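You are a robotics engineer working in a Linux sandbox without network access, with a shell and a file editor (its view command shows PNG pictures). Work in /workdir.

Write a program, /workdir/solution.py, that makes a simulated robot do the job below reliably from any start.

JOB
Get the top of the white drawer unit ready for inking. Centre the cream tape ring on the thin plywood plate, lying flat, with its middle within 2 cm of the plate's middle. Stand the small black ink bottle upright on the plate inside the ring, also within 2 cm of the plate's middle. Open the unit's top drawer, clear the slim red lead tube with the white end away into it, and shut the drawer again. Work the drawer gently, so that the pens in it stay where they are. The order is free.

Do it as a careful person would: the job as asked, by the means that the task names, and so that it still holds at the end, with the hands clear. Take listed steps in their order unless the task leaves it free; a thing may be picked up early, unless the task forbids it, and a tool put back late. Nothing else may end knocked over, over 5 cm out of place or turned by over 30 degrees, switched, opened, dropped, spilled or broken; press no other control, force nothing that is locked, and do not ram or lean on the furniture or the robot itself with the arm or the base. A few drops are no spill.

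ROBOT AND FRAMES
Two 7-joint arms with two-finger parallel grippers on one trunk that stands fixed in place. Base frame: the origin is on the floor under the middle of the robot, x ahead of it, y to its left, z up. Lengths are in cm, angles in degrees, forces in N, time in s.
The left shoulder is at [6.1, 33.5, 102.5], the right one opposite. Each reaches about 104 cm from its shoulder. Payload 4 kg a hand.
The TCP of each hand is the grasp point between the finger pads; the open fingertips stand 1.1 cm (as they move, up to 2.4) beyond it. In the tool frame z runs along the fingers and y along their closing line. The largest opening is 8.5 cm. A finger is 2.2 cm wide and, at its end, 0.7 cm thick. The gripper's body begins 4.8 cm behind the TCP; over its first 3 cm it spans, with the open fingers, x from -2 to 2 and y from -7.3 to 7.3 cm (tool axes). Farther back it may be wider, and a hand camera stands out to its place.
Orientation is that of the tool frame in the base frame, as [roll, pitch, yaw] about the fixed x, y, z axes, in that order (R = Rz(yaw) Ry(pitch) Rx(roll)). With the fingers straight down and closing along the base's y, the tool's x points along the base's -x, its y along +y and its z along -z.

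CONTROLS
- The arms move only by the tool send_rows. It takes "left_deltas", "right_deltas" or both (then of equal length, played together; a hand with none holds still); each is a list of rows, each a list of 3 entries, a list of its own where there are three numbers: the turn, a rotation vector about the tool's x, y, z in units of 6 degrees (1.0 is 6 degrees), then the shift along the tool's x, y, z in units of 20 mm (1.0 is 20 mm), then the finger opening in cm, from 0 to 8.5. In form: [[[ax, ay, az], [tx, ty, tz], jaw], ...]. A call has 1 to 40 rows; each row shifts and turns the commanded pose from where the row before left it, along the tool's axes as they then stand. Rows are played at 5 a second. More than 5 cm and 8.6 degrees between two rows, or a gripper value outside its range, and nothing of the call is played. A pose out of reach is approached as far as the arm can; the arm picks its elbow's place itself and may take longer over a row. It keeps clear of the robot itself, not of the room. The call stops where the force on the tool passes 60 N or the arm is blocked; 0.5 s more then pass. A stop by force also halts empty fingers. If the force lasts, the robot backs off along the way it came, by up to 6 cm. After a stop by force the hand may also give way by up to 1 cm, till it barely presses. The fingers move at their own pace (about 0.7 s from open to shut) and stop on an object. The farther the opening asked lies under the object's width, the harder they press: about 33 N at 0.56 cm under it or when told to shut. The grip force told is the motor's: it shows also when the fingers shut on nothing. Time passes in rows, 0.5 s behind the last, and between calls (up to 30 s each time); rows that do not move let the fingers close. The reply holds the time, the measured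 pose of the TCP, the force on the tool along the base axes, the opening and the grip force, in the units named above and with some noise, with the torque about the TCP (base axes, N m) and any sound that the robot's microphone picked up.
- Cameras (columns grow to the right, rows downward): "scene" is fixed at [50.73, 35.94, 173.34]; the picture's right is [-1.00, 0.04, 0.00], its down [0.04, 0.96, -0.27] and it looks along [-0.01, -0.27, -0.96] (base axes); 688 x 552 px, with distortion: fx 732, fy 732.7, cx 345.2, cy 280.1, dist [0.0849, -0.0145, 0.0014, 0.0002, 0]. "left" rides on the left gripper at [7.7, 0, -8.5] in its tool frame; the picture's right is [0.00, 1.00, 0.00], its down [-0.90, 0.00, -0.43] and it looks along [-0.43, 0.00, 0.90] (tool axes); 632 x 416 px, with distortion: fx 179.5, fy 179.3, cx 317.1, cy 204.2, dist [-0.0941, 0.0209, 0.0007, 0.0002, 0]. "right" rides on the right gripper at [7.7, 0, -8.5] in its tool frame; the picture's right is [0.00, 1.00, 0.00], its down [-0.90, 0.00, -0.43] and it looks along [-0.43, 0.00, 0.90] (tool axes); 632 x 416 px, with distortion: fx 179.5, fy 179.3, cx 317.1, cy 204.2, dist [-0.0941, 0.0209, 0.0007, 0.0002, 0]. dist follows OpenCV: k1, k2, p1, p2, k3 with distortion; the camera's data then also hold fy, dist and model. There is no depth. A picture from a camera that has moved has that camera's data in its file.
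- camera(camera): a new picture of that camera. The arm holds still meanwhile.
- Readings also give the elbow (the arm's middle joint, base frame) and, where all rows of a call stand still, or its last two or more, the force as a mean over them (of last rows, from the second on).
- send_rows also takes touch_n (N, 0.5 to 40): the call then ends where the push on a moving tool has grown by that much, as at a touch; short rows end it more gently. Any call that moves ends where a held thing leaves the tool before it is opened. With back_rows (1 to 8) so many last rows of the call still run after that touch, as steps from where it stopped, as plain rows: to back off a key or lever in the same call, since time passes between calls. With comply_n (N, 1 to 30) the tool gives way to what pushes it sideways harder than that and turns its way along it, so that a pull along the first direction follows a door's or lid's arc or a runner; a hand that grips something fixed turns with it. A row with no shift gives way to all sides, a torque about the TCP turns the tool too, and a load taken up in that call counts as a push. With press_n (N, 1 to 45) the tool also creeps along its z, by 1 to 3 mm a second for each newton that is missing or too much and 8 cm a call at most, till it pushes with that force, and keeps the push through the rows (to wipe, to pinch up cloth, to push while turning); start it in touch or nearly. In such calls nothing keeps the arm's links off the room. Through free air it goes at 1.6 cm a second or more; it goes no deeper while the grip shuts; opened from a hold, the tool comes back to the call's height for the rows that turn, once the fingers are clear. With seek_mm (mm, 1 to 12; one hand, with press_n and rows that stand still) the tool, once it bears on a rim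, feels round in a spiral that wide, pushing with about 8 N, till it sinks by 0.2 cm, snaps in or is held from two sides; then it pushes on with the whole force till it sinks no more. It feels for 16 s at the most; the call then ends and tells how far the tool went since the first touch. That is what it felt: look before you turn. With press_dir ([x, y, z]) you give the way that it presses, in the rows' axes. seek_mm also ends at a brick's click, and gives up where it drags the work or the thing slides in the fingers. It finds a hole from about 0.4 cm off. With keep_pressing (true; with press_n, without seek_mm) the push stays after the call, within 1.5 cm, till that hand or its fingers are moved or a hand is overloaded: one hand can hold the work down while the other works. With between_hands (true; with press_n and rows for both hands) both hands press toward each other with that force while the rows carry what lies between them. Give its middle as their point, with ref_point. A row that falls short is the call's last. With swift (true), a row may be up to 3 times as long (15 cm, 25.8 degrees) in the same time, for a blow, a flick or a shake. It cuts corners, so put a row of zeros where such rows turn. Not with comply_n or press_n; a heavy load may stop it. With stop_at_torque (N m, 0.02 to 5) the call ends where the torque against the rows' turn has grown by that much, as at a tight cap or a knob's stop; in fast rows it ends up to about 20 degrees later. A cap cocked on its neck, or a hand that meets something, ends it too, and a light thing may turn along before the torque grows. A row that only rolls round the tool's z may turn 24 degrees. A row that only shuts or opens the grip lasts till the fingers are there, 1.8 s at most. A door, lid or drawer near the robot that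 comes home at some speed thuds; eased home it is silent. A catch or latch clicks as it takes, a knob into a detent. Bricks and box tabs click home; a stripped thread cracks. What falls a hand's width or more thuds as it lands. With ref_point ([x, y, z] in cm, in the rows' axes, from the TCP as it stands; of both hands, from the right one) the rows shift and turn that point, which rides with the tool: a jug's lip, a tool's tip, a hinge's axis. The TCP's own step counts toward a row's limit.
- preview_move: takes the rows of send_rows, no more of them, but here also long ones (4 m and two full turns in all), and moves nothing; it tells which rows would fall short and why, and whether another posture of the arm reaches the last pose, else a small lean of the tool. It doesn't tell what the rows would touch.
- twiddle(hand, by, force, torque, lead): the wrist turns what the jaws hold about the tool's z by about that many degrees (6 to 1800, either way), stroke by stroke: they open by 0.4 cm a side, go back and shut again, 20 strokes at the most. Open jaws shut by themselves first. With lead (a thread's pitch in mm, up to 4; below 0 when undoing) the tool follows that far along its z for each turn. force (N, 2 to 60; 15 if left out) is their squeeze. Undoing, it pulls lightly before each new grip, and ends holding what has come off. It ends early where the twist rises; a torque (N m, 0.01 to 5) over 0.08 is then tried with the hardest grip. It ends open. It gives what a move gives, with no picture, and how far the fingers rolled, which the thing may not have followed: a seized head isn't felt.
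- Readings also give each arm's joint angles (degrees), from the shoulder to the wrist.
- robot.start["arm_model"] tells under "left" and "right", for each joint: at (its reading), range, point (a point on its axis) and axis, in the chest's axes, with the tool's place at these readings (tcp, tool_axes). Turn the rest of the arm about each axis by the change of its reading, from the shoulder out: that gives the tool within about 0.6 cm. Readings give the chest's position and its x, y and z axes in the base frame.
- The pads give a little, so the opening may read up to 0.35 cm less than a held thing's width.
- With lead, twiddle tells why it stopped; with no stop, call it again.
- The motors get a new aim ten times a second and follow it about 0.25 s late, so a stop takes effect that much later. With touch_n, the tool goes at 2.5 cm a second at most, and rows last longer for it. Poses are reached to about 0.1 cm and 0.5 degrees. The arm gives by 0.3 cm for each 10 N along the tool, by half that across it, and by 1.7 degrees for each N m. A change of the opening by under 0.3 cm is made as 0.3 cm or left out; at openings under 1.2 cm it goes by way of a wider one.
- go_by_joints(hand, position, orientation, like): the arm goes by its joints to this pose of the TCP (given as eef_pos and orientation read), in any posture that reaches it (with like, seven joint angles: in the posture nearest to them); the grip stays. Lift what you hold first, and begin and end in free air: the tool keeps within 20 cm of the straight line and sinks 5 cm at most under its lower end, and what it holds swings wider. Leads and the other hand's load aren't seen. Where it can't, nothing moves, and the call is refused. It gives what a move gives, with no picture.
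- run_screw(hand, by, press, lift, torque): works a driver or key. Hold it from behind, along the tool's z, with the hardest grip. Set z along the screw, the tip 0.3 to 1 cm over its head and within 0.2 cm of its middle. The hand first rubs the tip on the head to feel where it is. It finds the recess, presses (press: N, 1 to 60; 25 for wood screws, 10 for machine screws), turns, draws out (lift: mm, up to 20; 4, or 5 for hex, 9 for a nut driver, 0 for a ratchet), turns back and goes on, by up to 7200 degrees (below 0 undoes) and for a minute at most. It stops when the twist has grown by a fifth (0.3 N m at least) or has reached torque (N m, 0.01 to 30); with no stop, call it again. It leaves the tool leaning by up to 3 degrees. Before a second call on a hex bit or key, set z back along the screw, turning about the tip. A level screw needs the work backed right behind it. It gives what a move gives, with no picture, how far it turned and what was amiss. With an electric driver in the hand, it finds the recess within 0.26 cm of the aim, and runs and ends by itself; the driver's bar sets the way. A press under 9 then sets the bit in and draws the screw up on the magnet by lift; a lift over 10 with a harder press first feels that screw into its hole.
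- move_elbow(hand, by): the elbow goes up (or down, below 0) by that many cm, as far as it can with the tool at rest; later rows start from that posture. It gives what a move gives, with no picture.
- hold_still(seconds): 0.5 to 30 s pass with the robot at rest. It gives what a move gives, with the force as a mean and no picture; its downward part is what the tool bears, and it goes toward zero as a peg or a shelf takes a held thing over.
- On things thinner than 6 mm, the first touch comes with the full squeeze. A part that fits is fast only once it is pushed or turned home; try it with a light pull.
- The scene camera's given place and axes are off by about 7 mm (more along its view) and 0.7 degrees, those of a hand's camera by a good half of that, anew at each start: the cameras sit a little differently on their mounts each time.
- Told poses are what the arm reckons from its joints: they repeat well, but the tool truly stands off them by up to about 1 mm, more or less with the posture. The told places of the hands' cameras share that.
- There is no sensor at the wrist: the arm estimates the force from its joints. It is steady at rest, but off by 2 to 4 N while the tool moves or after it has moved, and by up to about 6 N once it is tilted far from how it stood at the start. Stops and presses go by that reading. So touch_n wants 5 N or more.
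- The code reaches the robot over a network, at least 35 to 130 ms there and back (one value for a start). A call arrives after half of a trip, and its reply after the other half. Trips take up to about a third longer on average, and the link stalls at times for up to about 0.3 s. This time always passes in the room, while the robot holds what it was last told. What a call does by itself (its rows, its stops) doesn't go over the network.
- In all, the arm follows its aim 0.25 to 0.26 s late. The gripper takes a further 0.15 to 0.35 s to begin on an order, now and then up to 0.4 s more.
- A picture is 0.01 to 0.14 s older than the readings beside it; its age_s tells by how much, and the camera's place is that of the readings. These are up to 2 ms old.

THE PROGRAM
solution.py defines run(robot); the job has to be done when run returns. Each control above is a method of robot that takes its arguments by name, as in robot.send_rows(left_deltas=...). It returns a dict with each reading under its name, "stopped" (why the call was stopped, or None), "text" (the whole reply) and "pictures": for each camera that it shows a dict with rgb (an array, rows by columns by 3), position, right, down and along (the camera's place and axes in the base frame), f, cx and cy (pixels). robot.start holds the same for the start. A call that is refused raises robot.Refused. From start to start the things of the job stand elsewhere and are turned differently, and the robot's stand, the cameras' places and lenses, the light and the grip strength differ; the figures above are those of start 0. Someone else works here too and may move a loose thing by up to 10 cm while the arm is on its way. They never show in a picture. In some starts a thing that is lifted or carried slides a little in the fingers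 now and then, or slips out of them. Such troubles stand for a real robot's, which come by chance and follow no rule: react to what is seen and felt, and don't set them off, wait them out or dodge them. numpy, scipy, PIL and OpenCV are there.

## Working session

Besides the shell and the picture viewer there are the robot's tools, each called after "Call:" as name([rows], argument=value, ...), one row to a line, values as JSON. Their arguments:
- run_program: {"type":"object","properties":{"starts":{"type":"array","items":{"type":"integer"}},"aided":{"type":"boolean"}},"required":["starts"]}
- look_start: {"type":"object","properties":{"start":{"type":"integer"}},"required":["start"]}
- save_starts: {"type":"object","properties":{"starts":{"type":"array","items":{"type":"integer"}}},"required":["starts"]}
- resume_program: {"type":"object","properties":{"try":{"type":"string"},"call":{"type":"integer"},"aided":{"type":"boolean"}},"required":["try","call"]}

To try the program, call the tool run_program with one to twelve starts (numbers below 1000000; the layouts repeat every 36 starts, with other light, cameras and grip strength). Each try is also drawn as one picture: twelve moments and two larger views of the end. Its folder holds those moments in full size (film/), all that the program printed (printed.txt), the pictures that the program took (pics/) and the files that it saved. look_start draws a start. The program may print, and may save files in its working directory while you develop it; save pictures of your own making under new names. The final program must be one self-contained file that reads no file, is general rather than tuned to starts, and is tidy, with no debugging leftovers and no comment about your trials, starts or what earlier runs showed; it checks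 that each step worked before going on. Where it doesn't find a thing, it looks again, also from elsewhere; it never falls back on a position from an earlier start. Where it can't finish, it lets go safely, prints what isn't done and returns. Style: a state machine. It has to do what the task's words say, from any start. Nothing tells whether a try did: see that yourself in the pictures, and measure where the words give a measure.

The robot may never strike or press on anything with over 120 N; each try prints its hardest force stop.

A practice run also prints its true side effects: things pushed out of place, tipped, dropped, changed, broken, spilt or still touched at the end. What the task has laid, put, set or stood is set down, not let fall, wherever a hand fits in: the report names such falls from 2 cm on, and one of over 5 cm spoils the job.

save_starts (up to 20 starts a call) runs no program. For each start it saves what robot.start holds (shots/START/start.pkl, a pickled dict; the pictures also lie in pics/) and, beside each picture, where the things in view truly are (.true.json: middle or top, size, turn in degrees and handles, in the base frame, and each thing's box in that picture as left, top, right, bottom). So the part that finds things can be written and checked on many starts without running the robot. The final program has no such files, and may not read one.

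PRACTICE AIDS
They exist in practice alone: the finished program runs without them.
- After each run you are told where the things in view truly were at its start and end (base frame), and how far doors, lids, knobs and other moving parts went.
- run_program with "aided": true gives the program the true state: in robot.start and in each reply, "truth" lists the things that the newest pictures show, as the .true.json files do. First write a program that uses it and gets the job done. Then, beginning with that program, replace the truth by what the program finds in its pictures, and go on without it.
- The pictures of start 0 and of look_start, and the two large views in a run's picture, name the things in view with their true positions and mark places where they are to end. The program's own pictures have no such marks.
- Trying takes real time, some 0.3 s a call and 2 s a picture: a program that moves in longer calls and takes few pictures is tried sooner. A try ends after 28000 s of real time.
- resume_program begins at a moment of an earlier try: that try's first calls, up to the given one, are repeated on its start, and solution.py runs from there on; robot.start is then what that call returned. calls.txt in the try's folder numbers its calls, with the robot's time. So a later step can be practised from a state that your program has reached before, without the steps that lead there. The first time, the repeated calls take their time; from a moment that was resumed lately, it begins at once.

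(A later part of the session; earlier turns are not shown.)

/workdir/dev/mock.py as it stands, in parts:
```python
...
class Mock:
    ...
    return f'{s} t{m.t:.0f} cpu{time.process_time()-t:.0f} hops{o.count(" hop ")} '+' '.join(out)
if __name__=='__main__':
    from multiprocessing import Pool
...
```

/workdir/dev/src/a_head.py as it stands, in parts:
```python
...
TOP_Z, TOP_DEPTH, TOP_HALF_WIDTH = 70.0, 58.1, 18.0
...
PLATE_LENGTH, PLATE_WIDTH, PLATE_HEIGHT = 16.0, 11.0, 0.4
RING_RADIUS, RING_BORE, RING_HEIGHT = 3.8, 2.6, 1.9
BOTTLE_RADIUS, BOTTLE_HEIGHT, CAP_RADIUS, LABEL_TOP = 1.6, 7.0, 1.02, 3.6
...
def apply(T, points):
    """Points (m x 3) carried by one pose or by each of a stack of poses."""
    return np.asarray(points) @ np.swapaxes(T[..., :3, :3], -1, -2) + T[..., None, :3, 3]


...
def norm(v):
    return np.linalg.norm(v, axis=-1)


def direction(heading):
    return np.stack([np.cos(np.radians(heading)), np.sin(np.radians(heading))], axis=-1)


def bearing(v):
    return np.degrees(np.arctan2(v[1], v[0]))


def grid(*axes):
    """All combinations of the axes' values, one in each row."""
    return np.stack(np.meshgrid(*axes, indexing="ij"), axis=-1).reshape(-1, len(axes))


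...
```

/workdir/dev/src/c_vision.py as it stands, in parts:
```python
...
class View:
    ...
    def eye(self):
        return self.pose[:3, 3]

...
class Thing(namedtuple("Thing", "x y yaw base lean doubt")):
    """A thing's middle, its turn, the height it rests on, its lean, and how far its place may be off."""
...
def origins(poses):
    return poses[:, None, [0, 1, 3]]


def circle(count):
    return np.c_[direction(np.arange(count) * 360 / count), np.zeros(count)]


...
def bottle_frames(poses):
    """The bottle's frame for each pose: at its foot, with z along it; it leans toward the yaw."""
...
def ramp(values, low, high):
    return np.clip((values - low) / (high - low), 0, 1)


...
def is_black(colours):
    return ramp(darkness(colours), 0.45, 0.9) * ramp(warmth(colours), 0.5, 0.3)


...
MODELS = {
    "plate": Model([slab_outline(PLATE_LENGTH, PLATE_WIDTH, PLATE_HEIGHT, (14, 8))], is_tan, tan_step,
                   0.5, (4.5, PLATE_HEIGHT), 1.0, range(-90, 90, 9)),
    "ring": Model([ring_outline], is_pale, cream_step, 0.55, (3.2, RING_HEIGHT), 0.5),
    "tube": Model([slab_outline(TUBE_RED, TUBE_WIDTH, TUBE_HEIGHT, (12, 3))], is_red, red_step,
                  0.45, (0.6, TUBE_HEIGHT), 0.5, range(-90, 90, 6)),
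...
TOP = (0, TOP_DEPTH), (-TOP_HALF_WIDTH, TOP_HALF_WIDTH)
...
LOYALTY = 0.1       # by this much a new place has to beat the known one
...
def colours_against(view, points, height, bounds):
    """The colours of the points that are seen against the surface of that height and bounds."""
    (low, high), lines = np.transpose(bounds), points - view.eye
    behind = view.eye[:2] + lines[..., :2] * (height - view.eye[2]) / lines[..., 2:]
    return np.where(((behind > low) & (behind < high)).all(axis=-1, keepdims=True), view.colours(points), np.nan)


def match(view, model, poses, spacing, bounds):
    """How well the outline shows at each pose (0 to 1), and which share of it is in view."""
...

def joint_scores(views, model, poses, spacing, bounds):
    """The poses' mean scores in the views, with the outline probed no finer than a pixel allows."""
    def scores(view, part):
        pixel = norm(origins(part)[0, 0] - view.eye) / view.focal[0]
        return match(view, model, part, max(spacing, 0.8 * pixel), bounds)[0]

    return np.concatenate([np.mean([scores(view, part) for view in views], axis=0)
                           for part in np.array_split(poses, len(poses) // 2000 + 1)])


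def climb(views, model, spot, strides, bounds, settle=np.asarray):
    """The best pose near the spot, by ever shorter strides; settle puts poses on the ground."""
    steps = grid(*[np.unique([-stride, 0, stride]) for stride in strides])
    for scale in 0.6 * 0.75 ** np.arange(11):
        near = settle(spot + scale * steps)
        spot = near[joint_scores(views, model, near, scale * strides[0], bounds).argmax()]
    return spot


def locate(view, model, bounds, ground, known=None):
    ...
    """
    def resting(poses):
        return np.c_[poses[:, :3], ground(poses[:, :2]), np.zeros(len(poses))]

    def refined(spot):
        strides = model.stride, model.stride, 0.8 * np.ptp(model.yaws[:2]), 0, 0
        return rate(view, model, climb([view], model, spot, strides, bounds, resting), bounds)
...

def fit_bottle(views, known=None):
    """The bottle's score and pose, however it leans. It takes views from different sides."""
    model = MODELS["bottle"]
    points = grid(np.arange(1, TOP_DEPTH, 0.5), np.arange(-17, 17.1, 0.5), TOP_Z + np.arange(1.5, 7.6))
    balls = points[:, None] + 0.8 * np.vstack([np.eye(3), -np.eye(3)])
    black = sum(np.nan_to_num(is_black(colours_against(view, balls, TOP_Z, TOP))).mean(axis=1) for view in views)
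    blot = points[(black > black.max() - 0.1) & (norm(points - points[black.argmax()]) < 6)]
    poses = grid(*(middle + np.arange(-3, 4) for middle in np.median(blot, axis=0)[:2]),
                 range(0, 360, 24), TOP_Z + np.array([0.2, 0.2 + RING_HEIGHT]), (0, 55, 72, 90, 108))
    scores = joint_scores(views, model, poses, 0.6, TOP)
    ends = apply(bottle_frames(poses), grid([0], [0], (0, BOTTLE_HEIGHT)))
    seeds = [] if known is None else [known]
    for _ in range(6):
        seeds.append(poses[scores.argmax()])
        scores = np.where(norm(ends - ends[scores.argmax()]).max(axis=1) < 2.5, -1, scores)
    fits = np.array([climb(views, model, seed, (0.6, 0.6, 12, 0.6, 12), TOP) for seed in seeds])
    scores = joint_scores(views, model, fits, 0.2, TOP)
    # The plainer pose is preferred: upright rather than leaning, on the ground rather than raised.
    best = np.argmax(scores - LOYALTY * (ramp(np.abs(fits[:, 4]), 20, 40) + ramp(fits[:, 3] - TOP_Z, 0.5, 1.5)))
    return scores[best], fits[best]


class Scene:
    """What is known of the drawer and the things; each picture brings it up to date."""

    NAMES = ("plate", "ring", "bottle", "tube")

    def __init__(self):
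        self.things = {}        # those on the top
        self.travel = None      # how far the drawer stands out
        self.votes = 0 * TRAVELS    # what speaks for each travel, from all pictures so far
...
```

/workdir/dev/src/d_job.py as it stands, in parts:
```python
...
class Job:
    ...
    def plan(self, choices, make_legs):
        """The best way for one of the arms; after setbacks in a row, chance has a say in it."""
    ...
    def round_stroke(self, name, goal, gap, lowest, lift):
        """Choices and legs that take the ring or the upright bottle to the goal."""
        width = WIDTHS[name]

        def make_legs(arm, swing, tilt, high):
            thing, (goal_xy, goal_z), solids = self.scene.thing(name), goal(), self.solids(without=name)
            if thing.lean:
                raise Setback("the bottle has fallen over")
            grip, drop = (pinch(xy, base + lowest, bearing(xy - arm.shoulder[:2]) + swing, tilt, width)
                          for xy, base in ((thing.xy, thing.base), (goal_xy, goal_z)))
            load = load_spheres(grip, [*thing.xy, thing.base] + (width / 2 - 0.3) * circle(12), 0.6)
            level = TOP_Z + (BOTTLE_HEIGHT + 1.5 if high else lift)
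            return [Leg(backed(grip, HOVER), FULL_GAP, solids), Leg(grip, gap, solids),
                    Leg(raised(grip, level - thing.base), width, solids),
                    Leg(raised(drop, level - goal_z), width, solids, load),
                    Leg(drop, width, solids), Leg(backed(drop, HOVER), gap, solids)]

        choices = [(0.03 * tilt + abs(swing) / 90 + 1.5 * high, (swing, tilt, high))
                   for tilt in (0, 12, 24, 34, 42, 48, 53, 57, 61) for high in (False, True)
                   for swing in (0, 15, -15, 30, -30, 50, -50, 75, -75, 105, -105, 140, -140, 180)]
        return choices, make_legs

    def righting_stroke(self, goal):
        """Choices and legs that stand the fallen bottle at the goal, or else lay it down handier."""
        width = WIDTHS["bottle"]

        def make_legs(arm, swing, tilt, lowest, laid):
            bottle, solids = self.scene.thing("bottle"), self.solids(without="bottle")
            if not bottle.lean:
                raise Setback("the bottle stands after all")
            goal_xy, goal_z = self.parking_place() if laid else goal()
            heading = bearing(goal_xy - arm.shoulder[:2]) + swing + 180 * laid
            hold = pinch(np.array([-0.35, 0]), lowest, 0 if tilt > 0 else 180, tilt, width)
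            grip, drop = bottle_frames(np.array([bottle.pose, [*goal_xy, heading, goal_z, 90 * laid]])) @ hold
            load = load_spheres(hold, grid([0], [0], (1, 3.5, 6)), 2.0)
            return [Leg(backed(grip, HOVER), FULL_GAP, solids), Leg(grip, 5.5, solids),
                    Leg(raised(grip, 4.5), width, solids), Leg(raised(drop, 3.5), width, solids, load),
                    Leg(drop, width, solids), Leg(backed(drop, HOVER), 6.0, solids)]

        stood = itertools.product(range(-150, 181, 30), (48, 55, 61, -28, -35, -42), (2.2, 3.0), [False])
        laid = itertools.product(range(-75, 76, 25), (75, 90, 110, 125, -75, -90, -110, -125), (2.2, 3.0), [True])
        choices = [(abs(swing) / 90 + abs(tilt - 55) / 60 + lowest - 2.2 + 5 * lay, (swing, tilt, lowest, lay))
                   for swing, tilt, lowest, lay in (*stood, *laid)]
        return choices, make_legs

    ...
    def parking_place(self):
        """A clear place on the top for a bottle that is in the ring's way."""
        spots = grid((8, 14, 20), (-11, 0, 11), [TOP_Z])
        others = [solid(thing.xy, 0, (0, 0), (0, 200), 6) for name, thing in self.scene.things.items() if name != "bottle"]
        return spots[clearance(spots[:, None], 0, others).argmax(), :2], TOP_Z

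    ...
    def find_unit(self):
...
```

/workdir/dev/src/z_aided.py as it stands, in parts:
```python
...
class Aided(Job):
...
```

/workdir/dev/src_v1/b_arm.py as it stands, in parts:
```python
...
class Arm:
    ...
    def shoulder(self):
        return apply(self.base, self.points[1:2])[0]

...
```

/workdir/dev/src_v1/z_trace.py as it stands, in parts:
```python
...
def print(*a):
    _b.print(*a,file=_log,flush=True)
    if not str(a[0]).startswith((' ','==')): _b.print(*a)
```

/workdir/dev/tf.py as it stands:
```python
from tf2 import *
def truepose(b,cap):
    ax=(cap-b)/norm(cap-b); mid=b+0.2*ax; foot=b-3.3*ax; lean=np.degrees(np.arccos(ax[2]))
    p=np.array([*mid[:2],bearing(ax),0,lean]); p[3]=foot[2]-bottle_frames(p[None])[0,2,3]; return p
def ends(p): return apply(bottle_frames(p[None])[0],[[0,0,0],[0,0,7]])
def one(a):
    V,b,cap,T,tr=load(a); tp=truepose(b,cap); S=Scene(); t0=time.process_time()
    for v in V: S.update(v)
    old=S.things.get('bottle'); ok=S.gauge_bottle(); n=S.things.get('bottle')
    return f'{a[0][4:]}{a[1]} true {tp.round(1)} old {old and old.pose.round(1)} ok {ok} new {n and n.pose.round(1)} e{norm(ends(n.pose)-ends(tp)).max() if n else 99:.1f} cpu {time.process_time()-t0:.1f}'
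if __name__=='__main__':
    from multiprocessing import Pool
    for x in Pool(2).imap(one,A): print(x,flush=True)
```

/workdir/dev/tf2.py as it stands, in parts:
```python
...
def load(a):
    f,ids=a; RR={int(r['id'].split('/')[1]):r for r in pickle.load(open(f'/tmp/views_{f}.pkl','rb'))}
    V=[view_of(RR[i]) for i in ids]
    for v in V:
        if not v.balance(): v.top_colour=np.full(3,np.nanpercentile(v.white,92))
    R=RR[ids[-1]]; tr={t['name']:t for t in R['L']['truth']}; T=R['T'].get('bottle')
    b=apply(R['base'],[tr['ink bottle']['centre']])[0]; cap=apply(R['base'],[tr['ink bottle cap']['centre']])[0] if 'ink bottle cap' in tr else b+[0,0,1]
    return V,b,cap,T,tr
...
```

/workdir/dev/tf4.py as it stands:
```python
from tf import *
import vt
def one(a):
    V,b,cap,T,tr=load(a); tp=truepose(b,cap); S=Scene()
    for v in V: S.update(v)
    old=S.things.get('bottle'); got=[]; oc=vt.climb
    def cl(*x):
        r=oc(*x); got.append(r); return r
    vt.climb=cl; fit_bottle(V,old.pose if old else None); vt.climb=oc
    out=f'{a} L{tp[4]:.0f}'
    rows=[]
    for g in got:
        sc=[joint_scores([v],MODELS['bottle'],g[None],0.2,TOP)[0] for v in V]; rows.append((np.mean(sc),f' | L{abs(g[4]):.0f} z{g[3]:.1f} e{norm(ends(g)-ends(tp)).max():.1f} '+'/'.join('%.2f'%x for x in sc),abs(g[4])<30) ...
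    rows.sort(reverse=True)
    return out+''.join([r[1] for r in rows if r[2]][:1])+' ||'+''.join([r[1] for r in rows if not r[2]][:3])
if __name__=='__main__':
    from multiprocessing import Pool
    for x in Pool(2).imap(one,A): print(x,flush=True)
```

```bash
cd /workdir/dev; python - <<'E'
p='src/c_vision.py'; s=open(p).read()
a=s.index('def joint_scores'); b=s.index('def climb')
s=s[:a]+'''def joint_scores(views, model, poses, spacing, bounds):
    """The poses' mean scores in the views; the finer a view shows them, the more it counts."""
    def scores(part):
        pixels = np.array([norm(origins(part)[0, 0] - view.eye) / view.focal[0] for view in views])
        each = [match(view, model, part, max(spacing, 0.8 * pixel), bounds)[0] for view, pixel in zip(views, pixels)]
        return np.average(each, axis=0, weights=1 / pixels)

    return np.concatenate([scores(part) for part in np.array_split(poses, len(poses) // 2000 + 1)])


'''+s[b:]
s=s.replace("def climb(views, model, spot, strides, bounds, settle=np.asarray):","def climb(views, model, spot, strides, bounds, settle):")
s=s.replace('''    model = MODELS["bottle"]
    points = grid(''','''    def resting(poses):
        return np.c_[poses[:, :3], poses[:, 3].clip(TOP_Z, TOP_Z + PLATE_HEIGHT + RING_HEIGHT), poses[:, 4]]

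    model = MODELS["bottle"]
    points = grid(''')
s=s.replace("(0.6, 0.6, 12, 0.6, 12), TOP)","(0.6, 0.6, 12, 0.6, 12), TOP, resting)")
s=s.replace("scores - LOYALTY * (ramp(","scores - 0.08 * (ramp(")
open(p,'w').write(s)
E
python tf.py;  python tf4.py | cut -c1-170
```

```text
start9(9, 10) true [28.7  5.8 47.3 70.2 59.1] old [29.2  6.5  0.  70.4  0. ] ok True new [28.5  5.8 46.  70.4 61.2] e0.3 cpu 3.4
start9(10, 11) true [28.7  5.8 47.3 70.2 59.1] old [27.6  6.1  0.  70.4  0. ] ok True new [28.6  5.9 45.6 70.2 59.7] e0.2 cpu 3.3
start9(14, 15) true [28.2  6.4  9.4 70.3 59.8] old [27.8  6.4  0.  70.4  0. ] ok True new [28.2  6.4  8.7 70.  57.6] e0.3 cpu 3.4
start9(19, 20, 21) true [28.   6.8  9.4 70.3 59.8] old [29.1  7.6  0.  70.4  0. ] ok True new [28.1  6.9  7.7 70.2 58.9] e0.2 cpu 5.5
start9(20, 21) true [28.   6.8  9.4 70.3 59.8] old None ok True new [27.7  6.6 14.3 71.8 79.2] e1.9 cpu 3.5
start9(24, 25) true [ 18.9 -11.1  -4.2  70.   90. ] old [20.7 -9.   0.  70.   0. ] ok True new [ 18.9 -11.2  -4.2  70.2  92.1] e0.2 cpu 3.3
start9(29, 30) true [ 18.9 -11.1  -4.2  70.   90. ] old [13.3 -9.5  0.  70.   0. ] ok True new [ 16.6 -10.1 177.2  70.4  80.2] e9.5 cpu 3.4
start9(24, 30) true [ 18.9 -11.1  -4.2  70.   90. ] old [13.3 -9.5  0.  70.   0. ] ok True new [ 19.1 -11.1 354.9  70.   94.8] e0.6 cpu 3.1
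start0(9, 10) true [25.8  3.3  0.  72.3  0. ] old [29.7  4.7  0.  70.4  0. ] ok True new [ 25.8   3.3 292.2  72.3   0. ] e0.0 cpu 3.3
start0(10, 11, 12) true [25.8  3.3  0.  72.3  0. ] old [26.4  5.6  0.  70.4  0. ] ok True new [ 26.1   3.9 237.1  72.1  51.3] e3.6 cpu 4.5
start1(9, 10) true [23.1  0.5  0.  70.   0. ] old [23.1  0.6  0.  70.   0. ] ok True new [23.1  0.6  0.  70.   0. ] e0.1 cpu 3.2
start20(9, 10) true [21.4 -1.2  0.  70.   0. ] old [21.3 -1.2  0.  70.   0. ] ok True new [21.3 -1.2  0.  70.   0. ] e0.1 cpu 3.0
start37(20, 21) true [27.3  5.1  0.  70.4  0. ] old [27.3  5.1  0.  70.4  0. ] ok True new [27.3  5.1  0.  70.4  0. ] e0.0 cpu 3.1
start47(19, 20) true [27.5  4.8  0.  70.4  0. ] old [27.7  5.1  0.  70.4  0. ] ok True new [27.7  5.1  0.  70.4  0. ] e0.3 cpu 3.0
start47(36, 37) true [27.5  4.8  0.  70.4  0. ] old [27.5  5.   0.  70.4  0. ] ok True new [27.5  5.   0.  70.4  0. ] e0.2 cpu 3.0
start42(19, 20) true [27.3  5.1  0.  70.4  0. ] old [27.5  5.   0.  70.4  0. ] ok True new [27.5  5.   0.  70.4  0. ] e0.3 cpu 3.4
start66(20, 21) true [27.2  4.9  0.  70.4  0. ] old [27.3  5.1  0.  70.4  0. ] ok True new [27.3  5.1  0.  70.4  0. ] e0.1 cpu 3.6
start56(18, 19) true [27.3  4.9  0.  70.4  0. ] old [27.3  5.   0.  70.4  0. ] ok True new [27.3  5.   0.  70.4  0. ] e0.1 cpu 3.6
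start43(17, 18) true [ 12.7 -11.9   0.   70.    0. ] old [ 12.8 -12.    0.   70.    0. ] ok True new [ 12.8 -12.    0.   70.    0. ] e0.1 cpu 3.7
start55(1, 2) true [ 12.2 -12.    0.   70.    0. ] old [ 12.2 -12.    0.   70.    0. ] ok True new [ 12.2 -12.    0.   70.    0. ] e0.1 cpu 3.5
('011_start9', (9, 10)) L59 | L13 z71.2 e4.3 0.67/0.36 || | L61 z70.4 e0.3 0.88/0.54 | L90 z71.9 e2.0 0.89/0.42 | L104 z70.4 e4.0 0.79/0.30
('011_start9', (10, 11)) L59 | L8 z70.7 e4.8 0.17/0.70 || | L60 z70.2 e0.2 0.54/0.88 | L82 z72.1 e2.6 0.65/0.75 | L82 z72.0 e2.5 0.65/0.75
('011_start9', (14, 15)) L60 | L4 z70.4 e4.5 0.59/0.55 || | L87 z71.8 e1.8 0.86/0.44 | L58 z70.0 e0.3 0.91/0.36 | L65 z70.4 e9.2 0.55/0.37
('011_start9', (19, 20, 21)) L60 | L4 z70.5 e3.8 0.66/0.27/0.25 || | L77 z71.6 e1.7 0.66/0.54/0.78 | L59 z70.2 e0.2 0.89/0.35/0.63 | L103 z71.9 e2.8 0.79/0.26/0.50
('011_start9', (20, 21)) L60 | L19 z70.0 e4.1 0.28/0.57 || | L79 z71.8 e1.9 0.55/0.83 | L79 z71.8 e1.9 0.55/0.83 | L75 z71.3 e1.3 0.45/0.79
('011_start9', (24, 25)) L90 | L6 z70.0 e6.3 0.23/0.55 || | L92 z70.2 e0.2 0.84/0.48 | L113 z70.1 e7.2 0.50/0.61 | L75 z70.0 e5.9 0.40/0.64
('011_start9', (29, 30)) L90 | L23 z70.4 e10.5 0.00/0.58 || | L80 z70.4 e9.5 0.59/0.71 | L96 z70.6 e9.2 0.69/0.41 | L95 z70.0 e7.1 0.62/0.43
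('011_start9', (24, 30)) L90 | L0 z70.3 e11.3 0.01/0.50 || | L95 z70.0 e0.6 0.92/0.52 | L95 z70.0 e0.6 0.91/0.52 | L95 z70.1 e3.3 0.56/0.53
('011_start0', (9, 10)) L0 | L0 z72.3 e0.0 0.76/0.90 || | L39 z72.1 e2.7 0.54/0.89 | L30 z71.7 e2.6 0.75/0.55 | L39 z72.2 e2.7 0.54/0.42
('011_start0', (10, 11, 12)) L0 | L19 z70.5 e3.2 0.04/0.27/0.39 || | L51 z72.1 e3.6 0.29/0.57/0.56 | L102 z71.5 e7.9 0.26/0.45/0.43 | L46 z72.1 e3.4 0.04/0.54/0.55
('011_start1', (9, 10)) L0 | L0 z70.0 e0.1 0.62/0.73 || | L56 z70.3 e3.7 0.45/0.74 | L73 z71.5 e4.9 0.42/0.76 | L65 z70.4 e5.2 0.53/0.60
('011_start20', (9, 10)) L0 | L1 z70.0 e0.2 0.86/0.89 || | L51 z70.2 e3.6 0.54/0.88 | L73 z71.9 e5.1 0.49/0.85 | L31 z70.0 e2.2 0.71/0.48
('010_start37', (20, 21)) L0 | L7 z70.2 e0.7 0.54/0.79 || | L73 z72.3 e5.4 0.39/0.69 | L57 z70.8 e5.0 0.50/0.46 | L35 z70.4 e2.6 0.52/0.35
('010_start47', (19, 20)) L0 | L7 z70.4 e0.6 0.54/0.92 || | L67 z72.0 e5.5 0.39/0.91 | L57 z70.9 e3.6 0.22/0.92 | L128 z72.1 e7.5 0.26/0.80
('010_start47', (36, 37)) L0 | L9 z70.0 e1.2 0.91/0.82 || | L131 z72.2 e7.9 0.78/0.75 | L56 z71.3 e4.7 0.90/0.36 | L42 z71.2 e3.5 0.47/0.71
('010_start42', (19, 20)) L0 | L9 z70.2 e0.9 0.74/0.83 || | L71 z72.3 e5.3 0.42/0.63 | L48 z70.1 e4.2 0.63/0.39 | L57 z71.6 e3.9 0.59/0.37
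('010_start66', (20, 21)) L0 | L1 z70.3 e0.2 0.82/0.59 || | L49 z72.3 e4.2 0.56/0.51 | L65 z71.8 e4.9 0.39/0.66 | L36 z71.0 e2.7 0.55/0.30
('010_start56', (18, 19)) L0 | L14 z70.2 e1.1 0.69/0.62 || | L65 z71.8 e5.2 0.61/0.61 | L52 z70.0 e4.3 0.33/0.74 | L55 z70.9 e4.6 0.43/0.55
('010_start43', (17, 18)) L0 | L1 z70.0 e0.2 0.93/0.93 || | L75 z71.2 e4.6 0.54/0.92 | L55 z70.0 e3.4 0.53/0.88 | L51 z70.0 e3.7 0.60/0.77
('010_start55', (1, 2)) L0 | L2 z70.0 e0.2 0.86/0.82 || | L64 z70.8 e4.4 0.80/0.51 | L63 z71.3 e4.6 0.73/0.52 | L52 z70.2 e3.7 0.65/0.53
```

```bash
cd /workdir/dev; python - <<'E'
p='src/c_vision.py'; s=open(p).read()
a=s.index('def fit_bottle'); b=s.index('class Scene:')
s=s[:a]+'''def fit_bottle(views, known=None):
    """The bottle's score and pose, however it leans. It takes views from different sides."""
    model = MODELS["bottle"]

    def resting(poses):
        return np.c_[poses[:, :3], poses[:, 3].clip(TOP_Z, TOP_Z + PLATE_HEIGHT + RING_HEIGHT), poses[:, 4]]

    def oddness(poses):
        return 0.08 * (ramp(np.abs(poses[:, 4]), 20, 40) + ramp(poses[:, 3] - TOP_Z, 0.5, 1.5))

    points = grid(np.arange(1, TOP_DEPTH, 0.5), np.arange(-17, 17.1, 0.5), TOP_Z + np.arange(1.5, 7.6))
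    balls = points[:, None] + 0.8 * np.vstack([np.eye(3), -np.eye(3)])
    black = sum(np.nan_to_num(is_black(colours_against(view, balls, TOP_Z, TOP))).mean(axis=1) for view in views)
    blot = points[(black > black.max() - 0.1) & (norm(points - points[black.argmax()]) < 6)]
    poses = grid(*(middle + np.arange(-3, 4) for middle in np.median(blot, axis=0)[:2]),
                 range(0, 360, 24), TOP_Z + np.array([0.2, 0.2 + RING_HEIGHT]), (0, 55, 72, 90, 108))
    scores = joint_scores(views, model, poses, 0.6, TOP) - oddness(poses)
    ends = apply(bottle_frames(poses), grid([0], [0], (0, BOTTLE_HEIGHT)))
    seeds = [] if known is None else [known]
    for _ in range(8):
        seeds.append(poses[scores.argmax()])
        scores = np.where(norm(ends - ends[scores.argmax()]).max(axis=1) < 1.8, -1, scores)
    fits = np.array([climb(views, model, seed, (0.6, 0.6, 12, 0.6, 12), TOP, resting) for seed in seeds])
    scores = joint_scores(views, model, fits, 0.2, TOP)
    best = np.argmax(scores - oddness(fits))
    return scores[best], fits[best]


'''+s[b:]
open(p,'w').write(s)
E
python tf.py | cut -c1-170; sed -i 's/or t.lying!=(n==.bottle. and T\[n\]\[4\]>45)/or t.askew!=(n=="bottle" and (T[n][4]>45 or T[n][3]>72))/; s/. L.\*t.lying/" L"*t.askew/' replay.py; grep -n "askew\|lying" replay.py
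```

```text
start9(9, 10) true [28.7  5.8 47.3 70.2 59.1] old [29.2  6.5  0.  70.4  0. ] ok True new [28.5  5.8 46.  70.4 61.2] e0.3 cpu 3.6
start9(10, 11) true [28.7  5.8 47.3 70.2 59.1] old [27.6  6.1  0.  70.4  0. ] ok True new [28.6  5.9 45.6 70.2 59.7] e0.2 cpu 3.7
start9(14, 15) true [28.2  6.4  9.4 70.3 59.8] old [27.8  6.4  0.  70.4  0. ] ok True new [28.2  6.4  8.7 70.  57.6] e0.3 cpu 4.2
start9(19, 20, 21) true [28.   6.8  9.4 70.3 59.8] old [29.1  7.6  0.  70.4  0. ] ok True new [28.   6.8  9.1 70.9 70.6] e0.8 cpu 6.4
start9(20, 21) true [28.   6.8  9.4 70.3 59.8] old None ok True new [27.7  6.6 14.3 71.8 79.2] e1.9 cpu 3.9
start9(24, 25) true [ 18.9 -11.1  -4.2  70.   90. ] old [20.7 -9.   0.  70.   0. ] ok True new [ 18.9 -11.1  -3.5  70.  102.1] e0.9 cpu 4.0
start9(29, 30) true [ 18.9 -11.1  -4.2  70.   90. ] old [13.3 -9.5  0.  70.   0. ] ok True new [ 16.6 -10.1 177.2  70.4  80.2] e9.5 cpu 4.0
start9(24, 30) true [ 18.9 -11.1  -4.2  70.   90. ] old [13.3 -9.5  0.  70.   0. ] ok True new [ 19.1 -11.1 354.9  70.   94.8] e0.6 cpu 4.1
start0(9, 10) true [25.8  3.3  0.  72.3  0. ] old [29.7  4.7  0.  70.4  0. ] ok True new [ 25.8   3.3 292.2  72.3   0. ] e0.0 cpu 4.1
start0(10, 11, 12) true [25.8  3.3  0.  72.3  0. ] old [26.4  5.6  0.  70.4  0. ] ok True new [ 26.3   4.4 241.7  70.4  40.6] e3.6 cpu 6.2
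start1(9, 10) true [23.1  0.5  0.  70.   0. ] old [23.1  0.6  0.  70.   0. ] ok True new [23.1  0.6  0.  70.   0. ] e0.1 cpu 4.4
start20(9, 10) true [21.4 -1.2  0.  70.   0. ] old [21.3 -1.2  0.  70.   0. ] ok True new [21.3 -1.2  0.  70.   0. ] e0.1 cpu 4.3
start37(20, 21) true [27.3  5.1  0.  70.4  0. ] old [27.3  5.1  0.  70.4  0. ] ok True new [27.3  5.1  0.  70.4  0. ] e0.0 cpu 4.1
start47(19, 20) true [27.5  4.8  0.  70.4  0. ] old [27.7  5.1  0.  70.4  0. ] ok True new [27.7  5.1  0.  70.4  0. ] e0.3 cpu 4.2
start47(36, 37) true [27.5  4.8  0.  70.4  0. ] old [27.5  5.   0.  70.4  0. ] ok True new [27.5  5.   0.  70.4  0. ] e0.2 cpu 4.0
start42(19, 20) true [27.3  5.1  0.  70.4  0. ] old [27.5  5.   0.  70.4  0. ] ok True new [27.5  5.   0.  70.4  0. ] e0.3 cpu 4.0
start66(20, 21) true [27.2  4.9  0.  70.4  0. ] old [27.3  5.1  0.  70.4  0. ] ok True new [27.3  5.1  0.  70.4  0. ] e0.1 cpu 4.1
start56(18, 19) true [27.3  4.9  0.  70.4  0. ] old [27.3  5.   0.  70.4  0. ] ok True new [27.3  5.   0.  70.4  0. ] e0.1 cpu 4.0
start43(17, 18) true [ 12.7 -11.9   0.   70.    0. ] old [ 12.8 -12.    0.   70.    0. ] ok True new [ 12.8 -12.    0.   70.    0. ] e0.1 cpu 4.2
start55(1, 2) true [ 12.2 -12.    0.   70.    0. ] old [ 12.2 -12.    0.   70.    0. ] ok True new [ 12.2 -12.    0.   70.    0. ] e0.1 cpu 4.1
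22:                if n in seen and norm(d)>0.5 or t.askew!=(n=="bottle" and (T[n][4]>45 or T[n][3]>72)) or (n=='tube' and T[n][3]<69): bad.append('%s e%.2f%s'%(n,norm(d)," L"*t.askew))
```

```bash
cd /workdir/dev; python - <<'E'
p='src/c_vision.py'; s=open(p).read()
s=s.replace('''    poses = grid(*(middle + np.arange(-3, 4) for middle in np.median(blot, axis=0)[:2]),
                 range(0, 360, 24), TOP_Z + np.array([0.2, 0.2 + RING_HEIGHT]), (0, 55, 72, 90, 108))
''','''    xs, ys = np.median(blot, axis=0)[:2, None] + np.arange(-3, 3.1, 0.5)
    bases = TOP_Z + 0.2, TOP_Z + 0.2 + RING_HEIGHT
    poses = np.vstack([grid(xs, ys, [0], bases, [0]),
                       grid(xs[::2], ys[::2], range(0, 360, 24), bases, (55, 72, 90, 108))])
''')
open(p,'w').write(s)
E
python tf.py | cut -c1-170
```

```text
start9(9, 10) true [28.7  5.8 47.3 70.2 59.1] old [29.2  6.5  0.  70.4  0. ] ok True new [28.5  5.8 46.  70.4 61.2] e0.3 cpu 4.2
start9(10, 11) true [28.7  5.8 47.3 70.2 59.1] old [27.6  6.1  0.  70.4  0. ] ok True new [28.6  5.9 45.6 70.2 59.7] e0.2 cpu 4.1
start9(14, 15) true [28.2  6.4  9.4 70.3 59.8] old [27.8  6.4  0.  70.4  0. ] ok True new [28.2  6.4  8.7 70.  57.6] e0.3 cpu 4.0
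start9(19, 20, 21) true [28.   6.8  9.4 70.3 59.8] old [29.1  7.6  0.  70.4  0. ] ok True new [28.   6.8  9.1 70.9 70.6] e0.8 cpu 6.3
start9(20, 21) true [28.   6.8  9.4 70.3 59.8] old None ok True new [27.7  6.6 13.9 71.8 79.3] e1.9 cpu 4.0
start9(24, 25) true [ 18.9 -11.1  -4.2  70.   90. ] old [20.7 -9.   0.  70.   0. ] ok True new [ 18.9 -11.1  -3.5  70.  102.1] e0.9 cpu 4.2
start9(29, 30) true [ 18.9 -11.1  -4.2  70.   90. ] old [13.3 -9.5  0.  70.   0. ] ok True new [ 16.6 -10.1 177.2  70.4  80.2] e9.5 cpu 4.3
start9(24, 30) true [ 18.9 -11.1  -4.2  70.   90. ] old [13.3 -9.5  0.  70.   0. ] ok True new [ 19.1 -11.1 354.9  70.   94.8] e0.6 cpu 4.2
start0(9, 10) true [25.8  3.3  0.  72.3  0. ] old [29.7  4.7  0.  70.4  0. ] ok True new [25.8  3.3  3.7 72.3  0. ] e0.1 cpu 4.0
start0(10, 11, 12) true [25.8  3.3  0.  72.3  0. ] old [26.4  5.6  0.  70.4  0. ] ok True new [ 26.3   4.4 241.7  70.4  40.6] e3.6 cpu 6.1
start1(9, 10) true [23.1  0.5  0.  70.   0. ] old [23.1  0.6  0.  70.   0. ] ok True new [23.1  0.6  0.  70.   0. ] e0.1 cpu 4.1
start20(9, 10) true [21.4 -1.2  0.  70.   0. ] old [21.3 -1.2  0.  70.   0. ] ok True new [21.3 -1.2  0.  70.   0. ] e0.1 cpu 4.0
start37(20, 21) true [27.3  5.1  0.  70.4  0. ] old [27.3  5.1  0.  70.4  0. ] ok True new [27.3  5.1  0.  70.4  0. ] e0.0 cpu 3.9
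start47(19, 20) true [27.5  4.8  0.  70.4  0. ] old [27.7  5.1  0.  70.4  0. ] ok True new [27.7  5.1  0.  70.4  0. ] e0.3 cpu 4.0
start47(36, 37) true [27.5  4.8  0.  70.4  0. ] old [27.5  5.   0.  70.4  0. ] ok True new [27.5  5.   0.  70.4  0. ] e0.2 cpu 3.9
start42(19, 20) true [27.3  5.1  0.  70.4  0. ] old [27.5  5.   0.  70.4  0. ] ok True new [27.5  5.   0.  70.4  0. ] e0.3 cpu 4.1
start66(20, 21) true [27.2  4.9  0.  70.4  0. ] old [27.3  5.1  0.  70.4  0. ] ok True new [27.3  5.1  0.  70.4  0. ] e0.1 cpu 4.0
start56(18, 19) true [27.3  4.9  0.  70.4  0. ] old [27.3  5.   0.  70.4  0. ] ok True new [27.3  5.   0.  70.4  0. ] e0.1 cpu 3.9
start43(17, 18) true [ 12.7 -11.9   0.   70.    0. ] old [ 12.8 -12.    0.   70.    0. ] ok True new [ 12.8 -12.    0.   70.    0. ] e0.1 cpu 4.2
start55(1, 2) true [ 12.2 -12.    0.   70.    0. ] old [ 12.2 -12.    0.   70.    0. ] ok True new [ 12.2 -12.    0.   70.    0. ] e0.1 cpu 4.0
```

```bash
cd /workdir/dev; cat > tf5.py <<'E'
from tf import *
V,b,cap,T,tr=load(('011_start0',(10,11,12))); tp=truepose(b,cap)
for sp in(0.6,0.4,0.2): print(sp,[joint_scores([v],MODELS['bottle'],tp[None],sp,TOP).round(2) for v in V])
points = grid(np.arange(1, TOP_DEPTH, 0.5), np.arange(-17, 17.1, 0.5), TOP_Z + np.arange(1.5, 7.6))
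balls = points[:, None] + 0.8 * np.vstack([np.eye(3), -np.eye(3)])
black = sum(np.nan_to_num(is_black(colours_against(view, balls, TOP_Z, TOP))).mean(axis=1) for view in V)
blot = points[(black > black.max() - 0.1) & (norm(points - points[black.argmax()]) < 6)]
print(black.max(),np.median(blot,axis=0),blot.min(0),blot.max(0))
ims=[]
for v in V:
    m=MODELS['bottle']; pts,nn=m.outlines[-1](v.eye,tp[None]); px=v.pixels(pts)[0]; c=px.mean(0).round().astype(int); half=45;k=5
    im=cv2.copyMakeBorder(u8(v.rgb)[...,::-1],200,200,200,200,0)[c[1]-half+200:c[1]+half+200,c[0]-half+200:c[0]+half+200]
    im=cv2.resize(im,None,fx=k,fy=k,interpolation=cv2.INTER_CUBIC)
    for q in px: cv2.circle(im,tuple((((q-c+half)+.5)*k-.5).round().astype(int).tolist()),1,(0,255,0),-1)
    ims.append(im)
cv2.imwrite('m.png',np.hstack(ims))
E
python tf5.py
```

```text
0.6 [array([0.95]), array([-0.01]), array([-0.04])]
0.4 [array([0.97]), array([0.19]), array([0.19])]
0.2 [array([0.9]), array([0.38]), array([0.49])]
2.8855171 [26.5  4.  76.5] [25.5  4.  75.5] [27.   4.5 76.5]
```

View /workdir/dev/m.png

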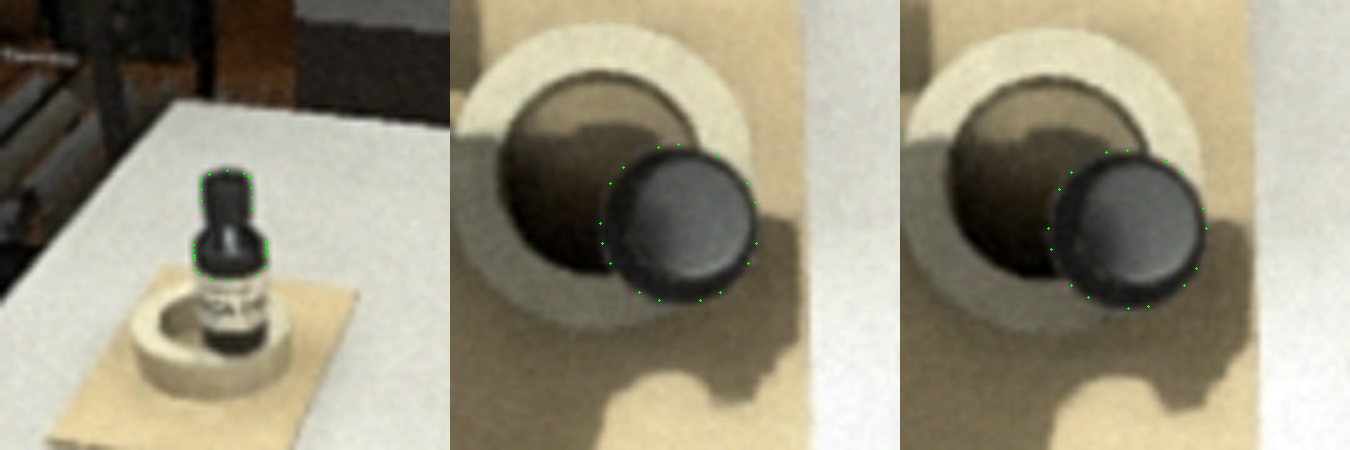

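```bash
cd /workdir/dev; cat > tr.py <<'E'
"""planning of the righting stroke on all layouts"""
from mock import *
def one(s):
    out=[]; rng=np.random.default_rng(s)
    for case in range(4):
        m=Mock(s); J=Aided(m)
        with contextlib.redirect_stdout(io.StringIO()):
            J.find_unit(); S=J.scene; S.travel=0.0; del S.things['tube']
            pl=S.things['plate']; S.things['ring']=Thing(*pl.xy,0,70.4,0,.2); yaw=rng.uniform(-60,60)+180*(case%2)
            if case<2: S.things['bottle']=Thing(*(pl.xy+1.6*direction(yaw)),yaw,70.2,60,1)
            else: S.things['bottle']=Thing(*(pl.xy+[-9.5,-7]),yaw,70,90,1)
            r=''; t0=time.process_time()
            for k in range(2):
                try:
                    ch,ml=J.righting_stroke(lambda:(pl.xy,70.4)); p=J.plan(ch,ml); r+=p.arm.side[0]+str(p.choice).replace(' ','')[:-1][1:].replace('False','S').replace('True','LAY')+'>'
                    if not p.choice[-1]: break
                    xy=J.parking_place()[0]; S.things['bottle']=Thing(*xy,bearing(xy-p.arm.shoulder[:2])+p.choice[0]+180,70,90,1)
                except Setback: r+='NONE'; break
        out.append(f'{yaw:.0f}:{r} {time.process_time()-t0:.0f}s')
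    return s,out
if __name__=='__main__':
    from multiprocessing import Pool
    for r in Pool(2).imap(one,[int(x) for x in sys.argv[1:]] or range(36)): print(*r,flush=True)
E
time python tr.py
```

```text
0 ['16:l30,61,2.2,S> 1s', '152:l60,55,2.2,S> 1s', '-55:l0,90,2.2,LAY>r0,55,2.2,S> 1s', '122:r0,61,2.2,S> 1s']
1 ['1:l60,55,2.2,S> 0s', '234:l60,48,2.2,S> 1s', '-43:l60,61,2.2,S> 0s', '234:l60,55,2.2,S> 0s']
2 ['-29:l0,75,3.0,LAY>r0,61,2.2,S> 1s', '156:l60,48,2.2,S> 1s', '38:NONE 1s', '131:l30,61,2.2,S> 1s']
3 ['-50:l30,61,2.2,S> 0s', '148:l30,48,2.2,S> 1s', '36:l-25,90,2.2,LAY>l30,61,2.2,S> 2s', '190:r30,48,2.2,S> 0s']
4 ['53:l60,61,2.2,S> 0s', '181:l60,-28,2.2,S> 1s', '57:l60,61,2.2,S> 0s', '130:r0,61,2.2,S> 0s']
5 ['37:NONE 0s', '217:NONE 0s', '2:NONE 0s', '154:r0,55,2.2,S> 0s']
6 ['5:l30,61,2.2,S> 0s', '161:l30,48,2.2,S> 0s', '-16:l0,90,2.2,LAY>r0,55,2.2,S> 1s', '165:r0,55,2.2,S> 0s']
7 ['15:l30,61,2.2,S> 0s', '228:l60,48,2.2,S> 1s', '33:l-25,90,2.2,LAY>l30,61,2.2,S> 1s', '147:r0,61,2.2,S> 0s']
8 ['-21:l30,61,2.2,S> 0s', '238:l30,55,2.2,S> 1s', '-22:l-25,90,2.2,LAY>l30,61,2.2,S> 1s', '215:l30,55,2.2,S> 0s']
9 ['44:NONE 1s', '154:l60,-35,2.2,S> 1s', '12:NONE 0s', '213:r0,48,2.2,S> 0s']
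10 ['55:NONE 0s', '145:l0,-42,2.2,S> 0s', '39:NONE 0s', '138:l0,61,2.2,S> 0s']
11 ['-45:l30,61,2.2,S> 0s', '180:l60,55,2.2,S> 1s', '12:l-25,90,2.2,LAY>l30,61,2.2,S> 1s', '123:r0,61,3.0,S> 1s']
12 ['-30:l0,75,3.0,LAY>r0,55,2.2,S> 1s', '234:NONE 1s', '-37:l-25,90,3.0,LAY>l60,61,2.2,S> 1s', '142:r0,61,2.2,S> 0s']
13 ['44:l30,61,2.2,S> 1s', '223:l30,48,2.2,S> 1s', '37:l-25,90,2.2,LAY>l30,61,2.2,S> 2s', '151:r0,55,2.2,S> 0s']
14 ['40:l60,61,2.2,S> 1s', '163:l60,-35,2.2,S> 1s', '24:l-25,90,2.2,LAY>l30,61,2.2,S> 1s', '223:r0,55,2.2,S> 0s']
15 ['23:l30,61,2.2,S> 1s', '218:l60,48,2.2,S> 1s', '-19:l-25,90,2.2,LAY>l30,61,2.2,S> 1s', '125:r0,61,2.2,S> 0s']
16 ['8:l30,61,2.2,S> 0s', '172:l60,48,2.2,S> 1s', '-49:l-25,90,2.2,LAY>l30,61,2.2,S> 1s', '162:r0,55,2.2,S> 0s']
17 ['41:NONE 0s', '139:NONE 1s', '7:NONE 0s', '164:r0,55,2.2,S> 0s']
18 ['-12:l30,61,2.2,S> 0s', '206:l60,48,2.2,S> 1s', '-26:l-25,90,2.2,LAY>l30,61,2.2,S> 1s', '130:r0,61,2.2,S> 0s']
19 ['-10:l0,75,3.0,LAY>r0,55,2.2,S> 1s', '231:l30,48,2.2,S> 1s', '-27:l-25,90,2.2,LAY>r0,55,2.2,S> 1s', '127:r0,61,2.2,S> 0s']
20 ['-26:l30,61,2.2,S> 1s', '175:r0,-35,2.2,S> 1s', '-45:l0,90,2.2,LAY>r0,55,2.2,S> 1s', '183:r30,61,2.2,S> 0s']
21 ['34:l30,61,2.2,S> 1s', '193:l30,48,2.2,S> 1s', '25:l-25,90,2.2,LAY>l30,61,2.2,S> 1s', '131:r0,61,2.2,S> 0s']
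22 ['-16:l30,61,2.2,S> 0s', '144:l30,55,2.2,S> 1s', '-49:l0,90,2.2,LAY>r0,55,2.2,S> 1s', '198:r0,55,2.2,S> 0s']
23 ['23:l30,61,2.2,S> 1s', '197:l60,48,2.2,S> 1s', '-45:l-25,90,2.2,LAY>l30,61,2.2,S> 1s', '134:r0,61,2.2,S> 0s']
24 ['-20:l30,61,2.2,S> 0s', '169:l60,55,2.2,S> 1s', '9:l-25,90,2.2,LAY>l30,61,2.2,S> 1s', '181:r30,55,2.2,S> 0s']
25 ['-41:l30,61,2.2,S> 1s', '120:l60,55,2.2,S> 1s', '-34:l0,90,2.2,LAY>r0,55,2.2,S> 1s', '164:r0,61,2.2,S> 0s']
26 ['-1:l0,75,3.0,LAY>r0,55,2.2,S> 1s', '148:l60,48,2.2,S> 1s', '-52:l-25,90,3.0,LAY>l60,61,2.2,S> 1s', '206:r0,55,2.2,S> 0s']
27 ['24:l30,61,2.2,S> 1s', '158:l30,55,2.2,S> 1s', '-45:l-25,90,2.2,LAY>l30,61,2.2,S> 1s', '159:r0,61,2.2,S> 0s']
28 ['42:l0,75,3.0,LAY>r0,55,2.2,S> 1s', '226:l30,48,2.2,S> 1s', '32:l-25,90,2.2,LAY>r0,55,2.2,S> 1s', '124:r0,61,2.2,S> 0s']
29 ['-54:l30,61,2.2,S> 0s', '181:l60,48,2.2,S> 1s', '2:l-25,90,2.2,LAY>l30,61,2.2,S> 1s', '152:r0,55,2.2,S> 0s']
30 ['-32:NONE 0s', '171:r0,-28,3.0,S> 0s', '-49:NONE 1s', '191:r0,61,2.2,S> 0s']
31 ['48:l30,61,2.2,S> 0s', '128:l30,55,2.2,S> 0s', '21:l0,90,2.2,LAY>r0,55,2.2,S> 1s', '177:r0,55,2.2,S> 0s']
32 ['-41:l30,61,2.2,S> 0s', '189:l60,48,2.2,S> 1s', '-15:l-25,90,2.2,LAY>l30,61,2.2,S> 1s', '159:r0,61,2.2,S> 0s']
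33 ['-7:l0,75,3.0,LAY>r0,61,2.2,S> 1s', '188:l30,-28,2.2,S> 1s', '49:NONE 1s', '151:r0,55,2.2,S> 0s']
34 ['-60:l30,61,2.2,S> 0s', '225:l60,48,2.2,S> 1s', '-31:l-25,90,2.2,LAY>l30,61,2.2,S> 1s', '198:r0,55,2.2,S> 0s']
35 ['-19:l30,61,2.2,S> 0s', '175:l60,55,2.2,S> 1s', '52:l60,61,2.2,S> 1s', '234:l25,75,2.2,LAY>r0,61,2.2,S> 1s']
real	0m50.620s
user	1m38.485s
sys	0m0.451s
```

```bash
cd /workdir/dev; python - <<'E'
p='src/d_job.py'; s=open(p).read()
a=s.index('        stood = itertools.product'); b=s.index('        return choices, make_legs',a)
s=s[:a]+'''        tilts = {False: (48, 55, 61, -28, -35, -42), True: (40, 60, 80, 100, 120, 135, 148, -70, -90, -110, -130)}
        choices = [(abs(swing) / 60 + abs(tilt - 55) / 60 + lowest - 2.2 + 6 * laid, (swing, tilt, lowest, laid))
                   for laid in tilts for tilt in tilts[laid] for swing in range(-150, 181, 30) for lowest in (2.2, 3.0)]
'''+s[b:]
open(p,'w').write(s)
E
sed -i 's/for k in range(2):/for k in range(3):/' tr.py; time python tr.py 2 5 9 10 12 17 30 33 0 3
```

```text
2 ['-29:l0,80,3.0,LAY>r0,61,2.2,S> 1s', '156:l60,48,2.2,S> 1s', '38:l-120,100,2.2,LAY>l-120,100,2.2,LAY>l-120,100,2.2,LAY> 3s', '131:l30,61,2.2,S> 1s']
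5 ['37:NONE 1s', '217:NONE 1s', '2:NONE 1s', '154:r0,55,2.2,S> 0s']
9 ['44:NONE 1s', '154:l60,-35,2.2,S> 1s', '12:l-150,100,2.2,LAY>r150,100,2.2,LAY>r150,100,2.2,LAY> 2s', '213:r0,48,2.2,S> 0s']
10 ['55:NONE 1s', '145:l0,-42,2.2,S> 0s', '39:l-90,100,2.2,LAY>l0,61,2.2,S> 1s', '138:l0,61,2.2,S> 0s']
12 ['-30:l0,80,3.0,LAY>r0,55,2.2,S> 1s', '234:NONE 1s', '-37:l-120,100,2.2,LAY>r120,100,2.2,LAY>r120,100,2.2,LAY> 2s', '142:r0,61,2.2,S> 0s']
17 ['41:NONE 1s', '139:NONE 1s', '7:NONE 1s', '164:r0,55,2.2,S> 0s']
30 ['-32:NONE 1s', '171:r0,-28,3.0,S> 0s', '-49:NONE 1s', '191:r0,61,2.2,S> 0s']
33 ['-7:l0,80,3.0,LAY>r0,61,2.2,S> 1s', '188:l30,-28,2.2,S> 1s', '49:l0,80,2.2,LAY>r0,61,2.2,S> 1s', '151:r0,55,2.2,S> 0s']
0 ['16:l30,61,2.2,S> 1s', '152:l60,55,2.2,S> 1s', '-55:l-60,100,2.2,LAY>l60,61,2.2,S> 2s', '122:r0,61,2.2,S> 0s']
3 ['-50:l30,61,2.2,S> 0s', '148:l30,48,2.2,S> 1s', '36:l0,80,2.2,LAY>r0,55,2.2,S> 1s', '190:r30,48,2.2,S> 0s']
real	0m17.927s
user	0m34.028s
sys	0m0.202s
```

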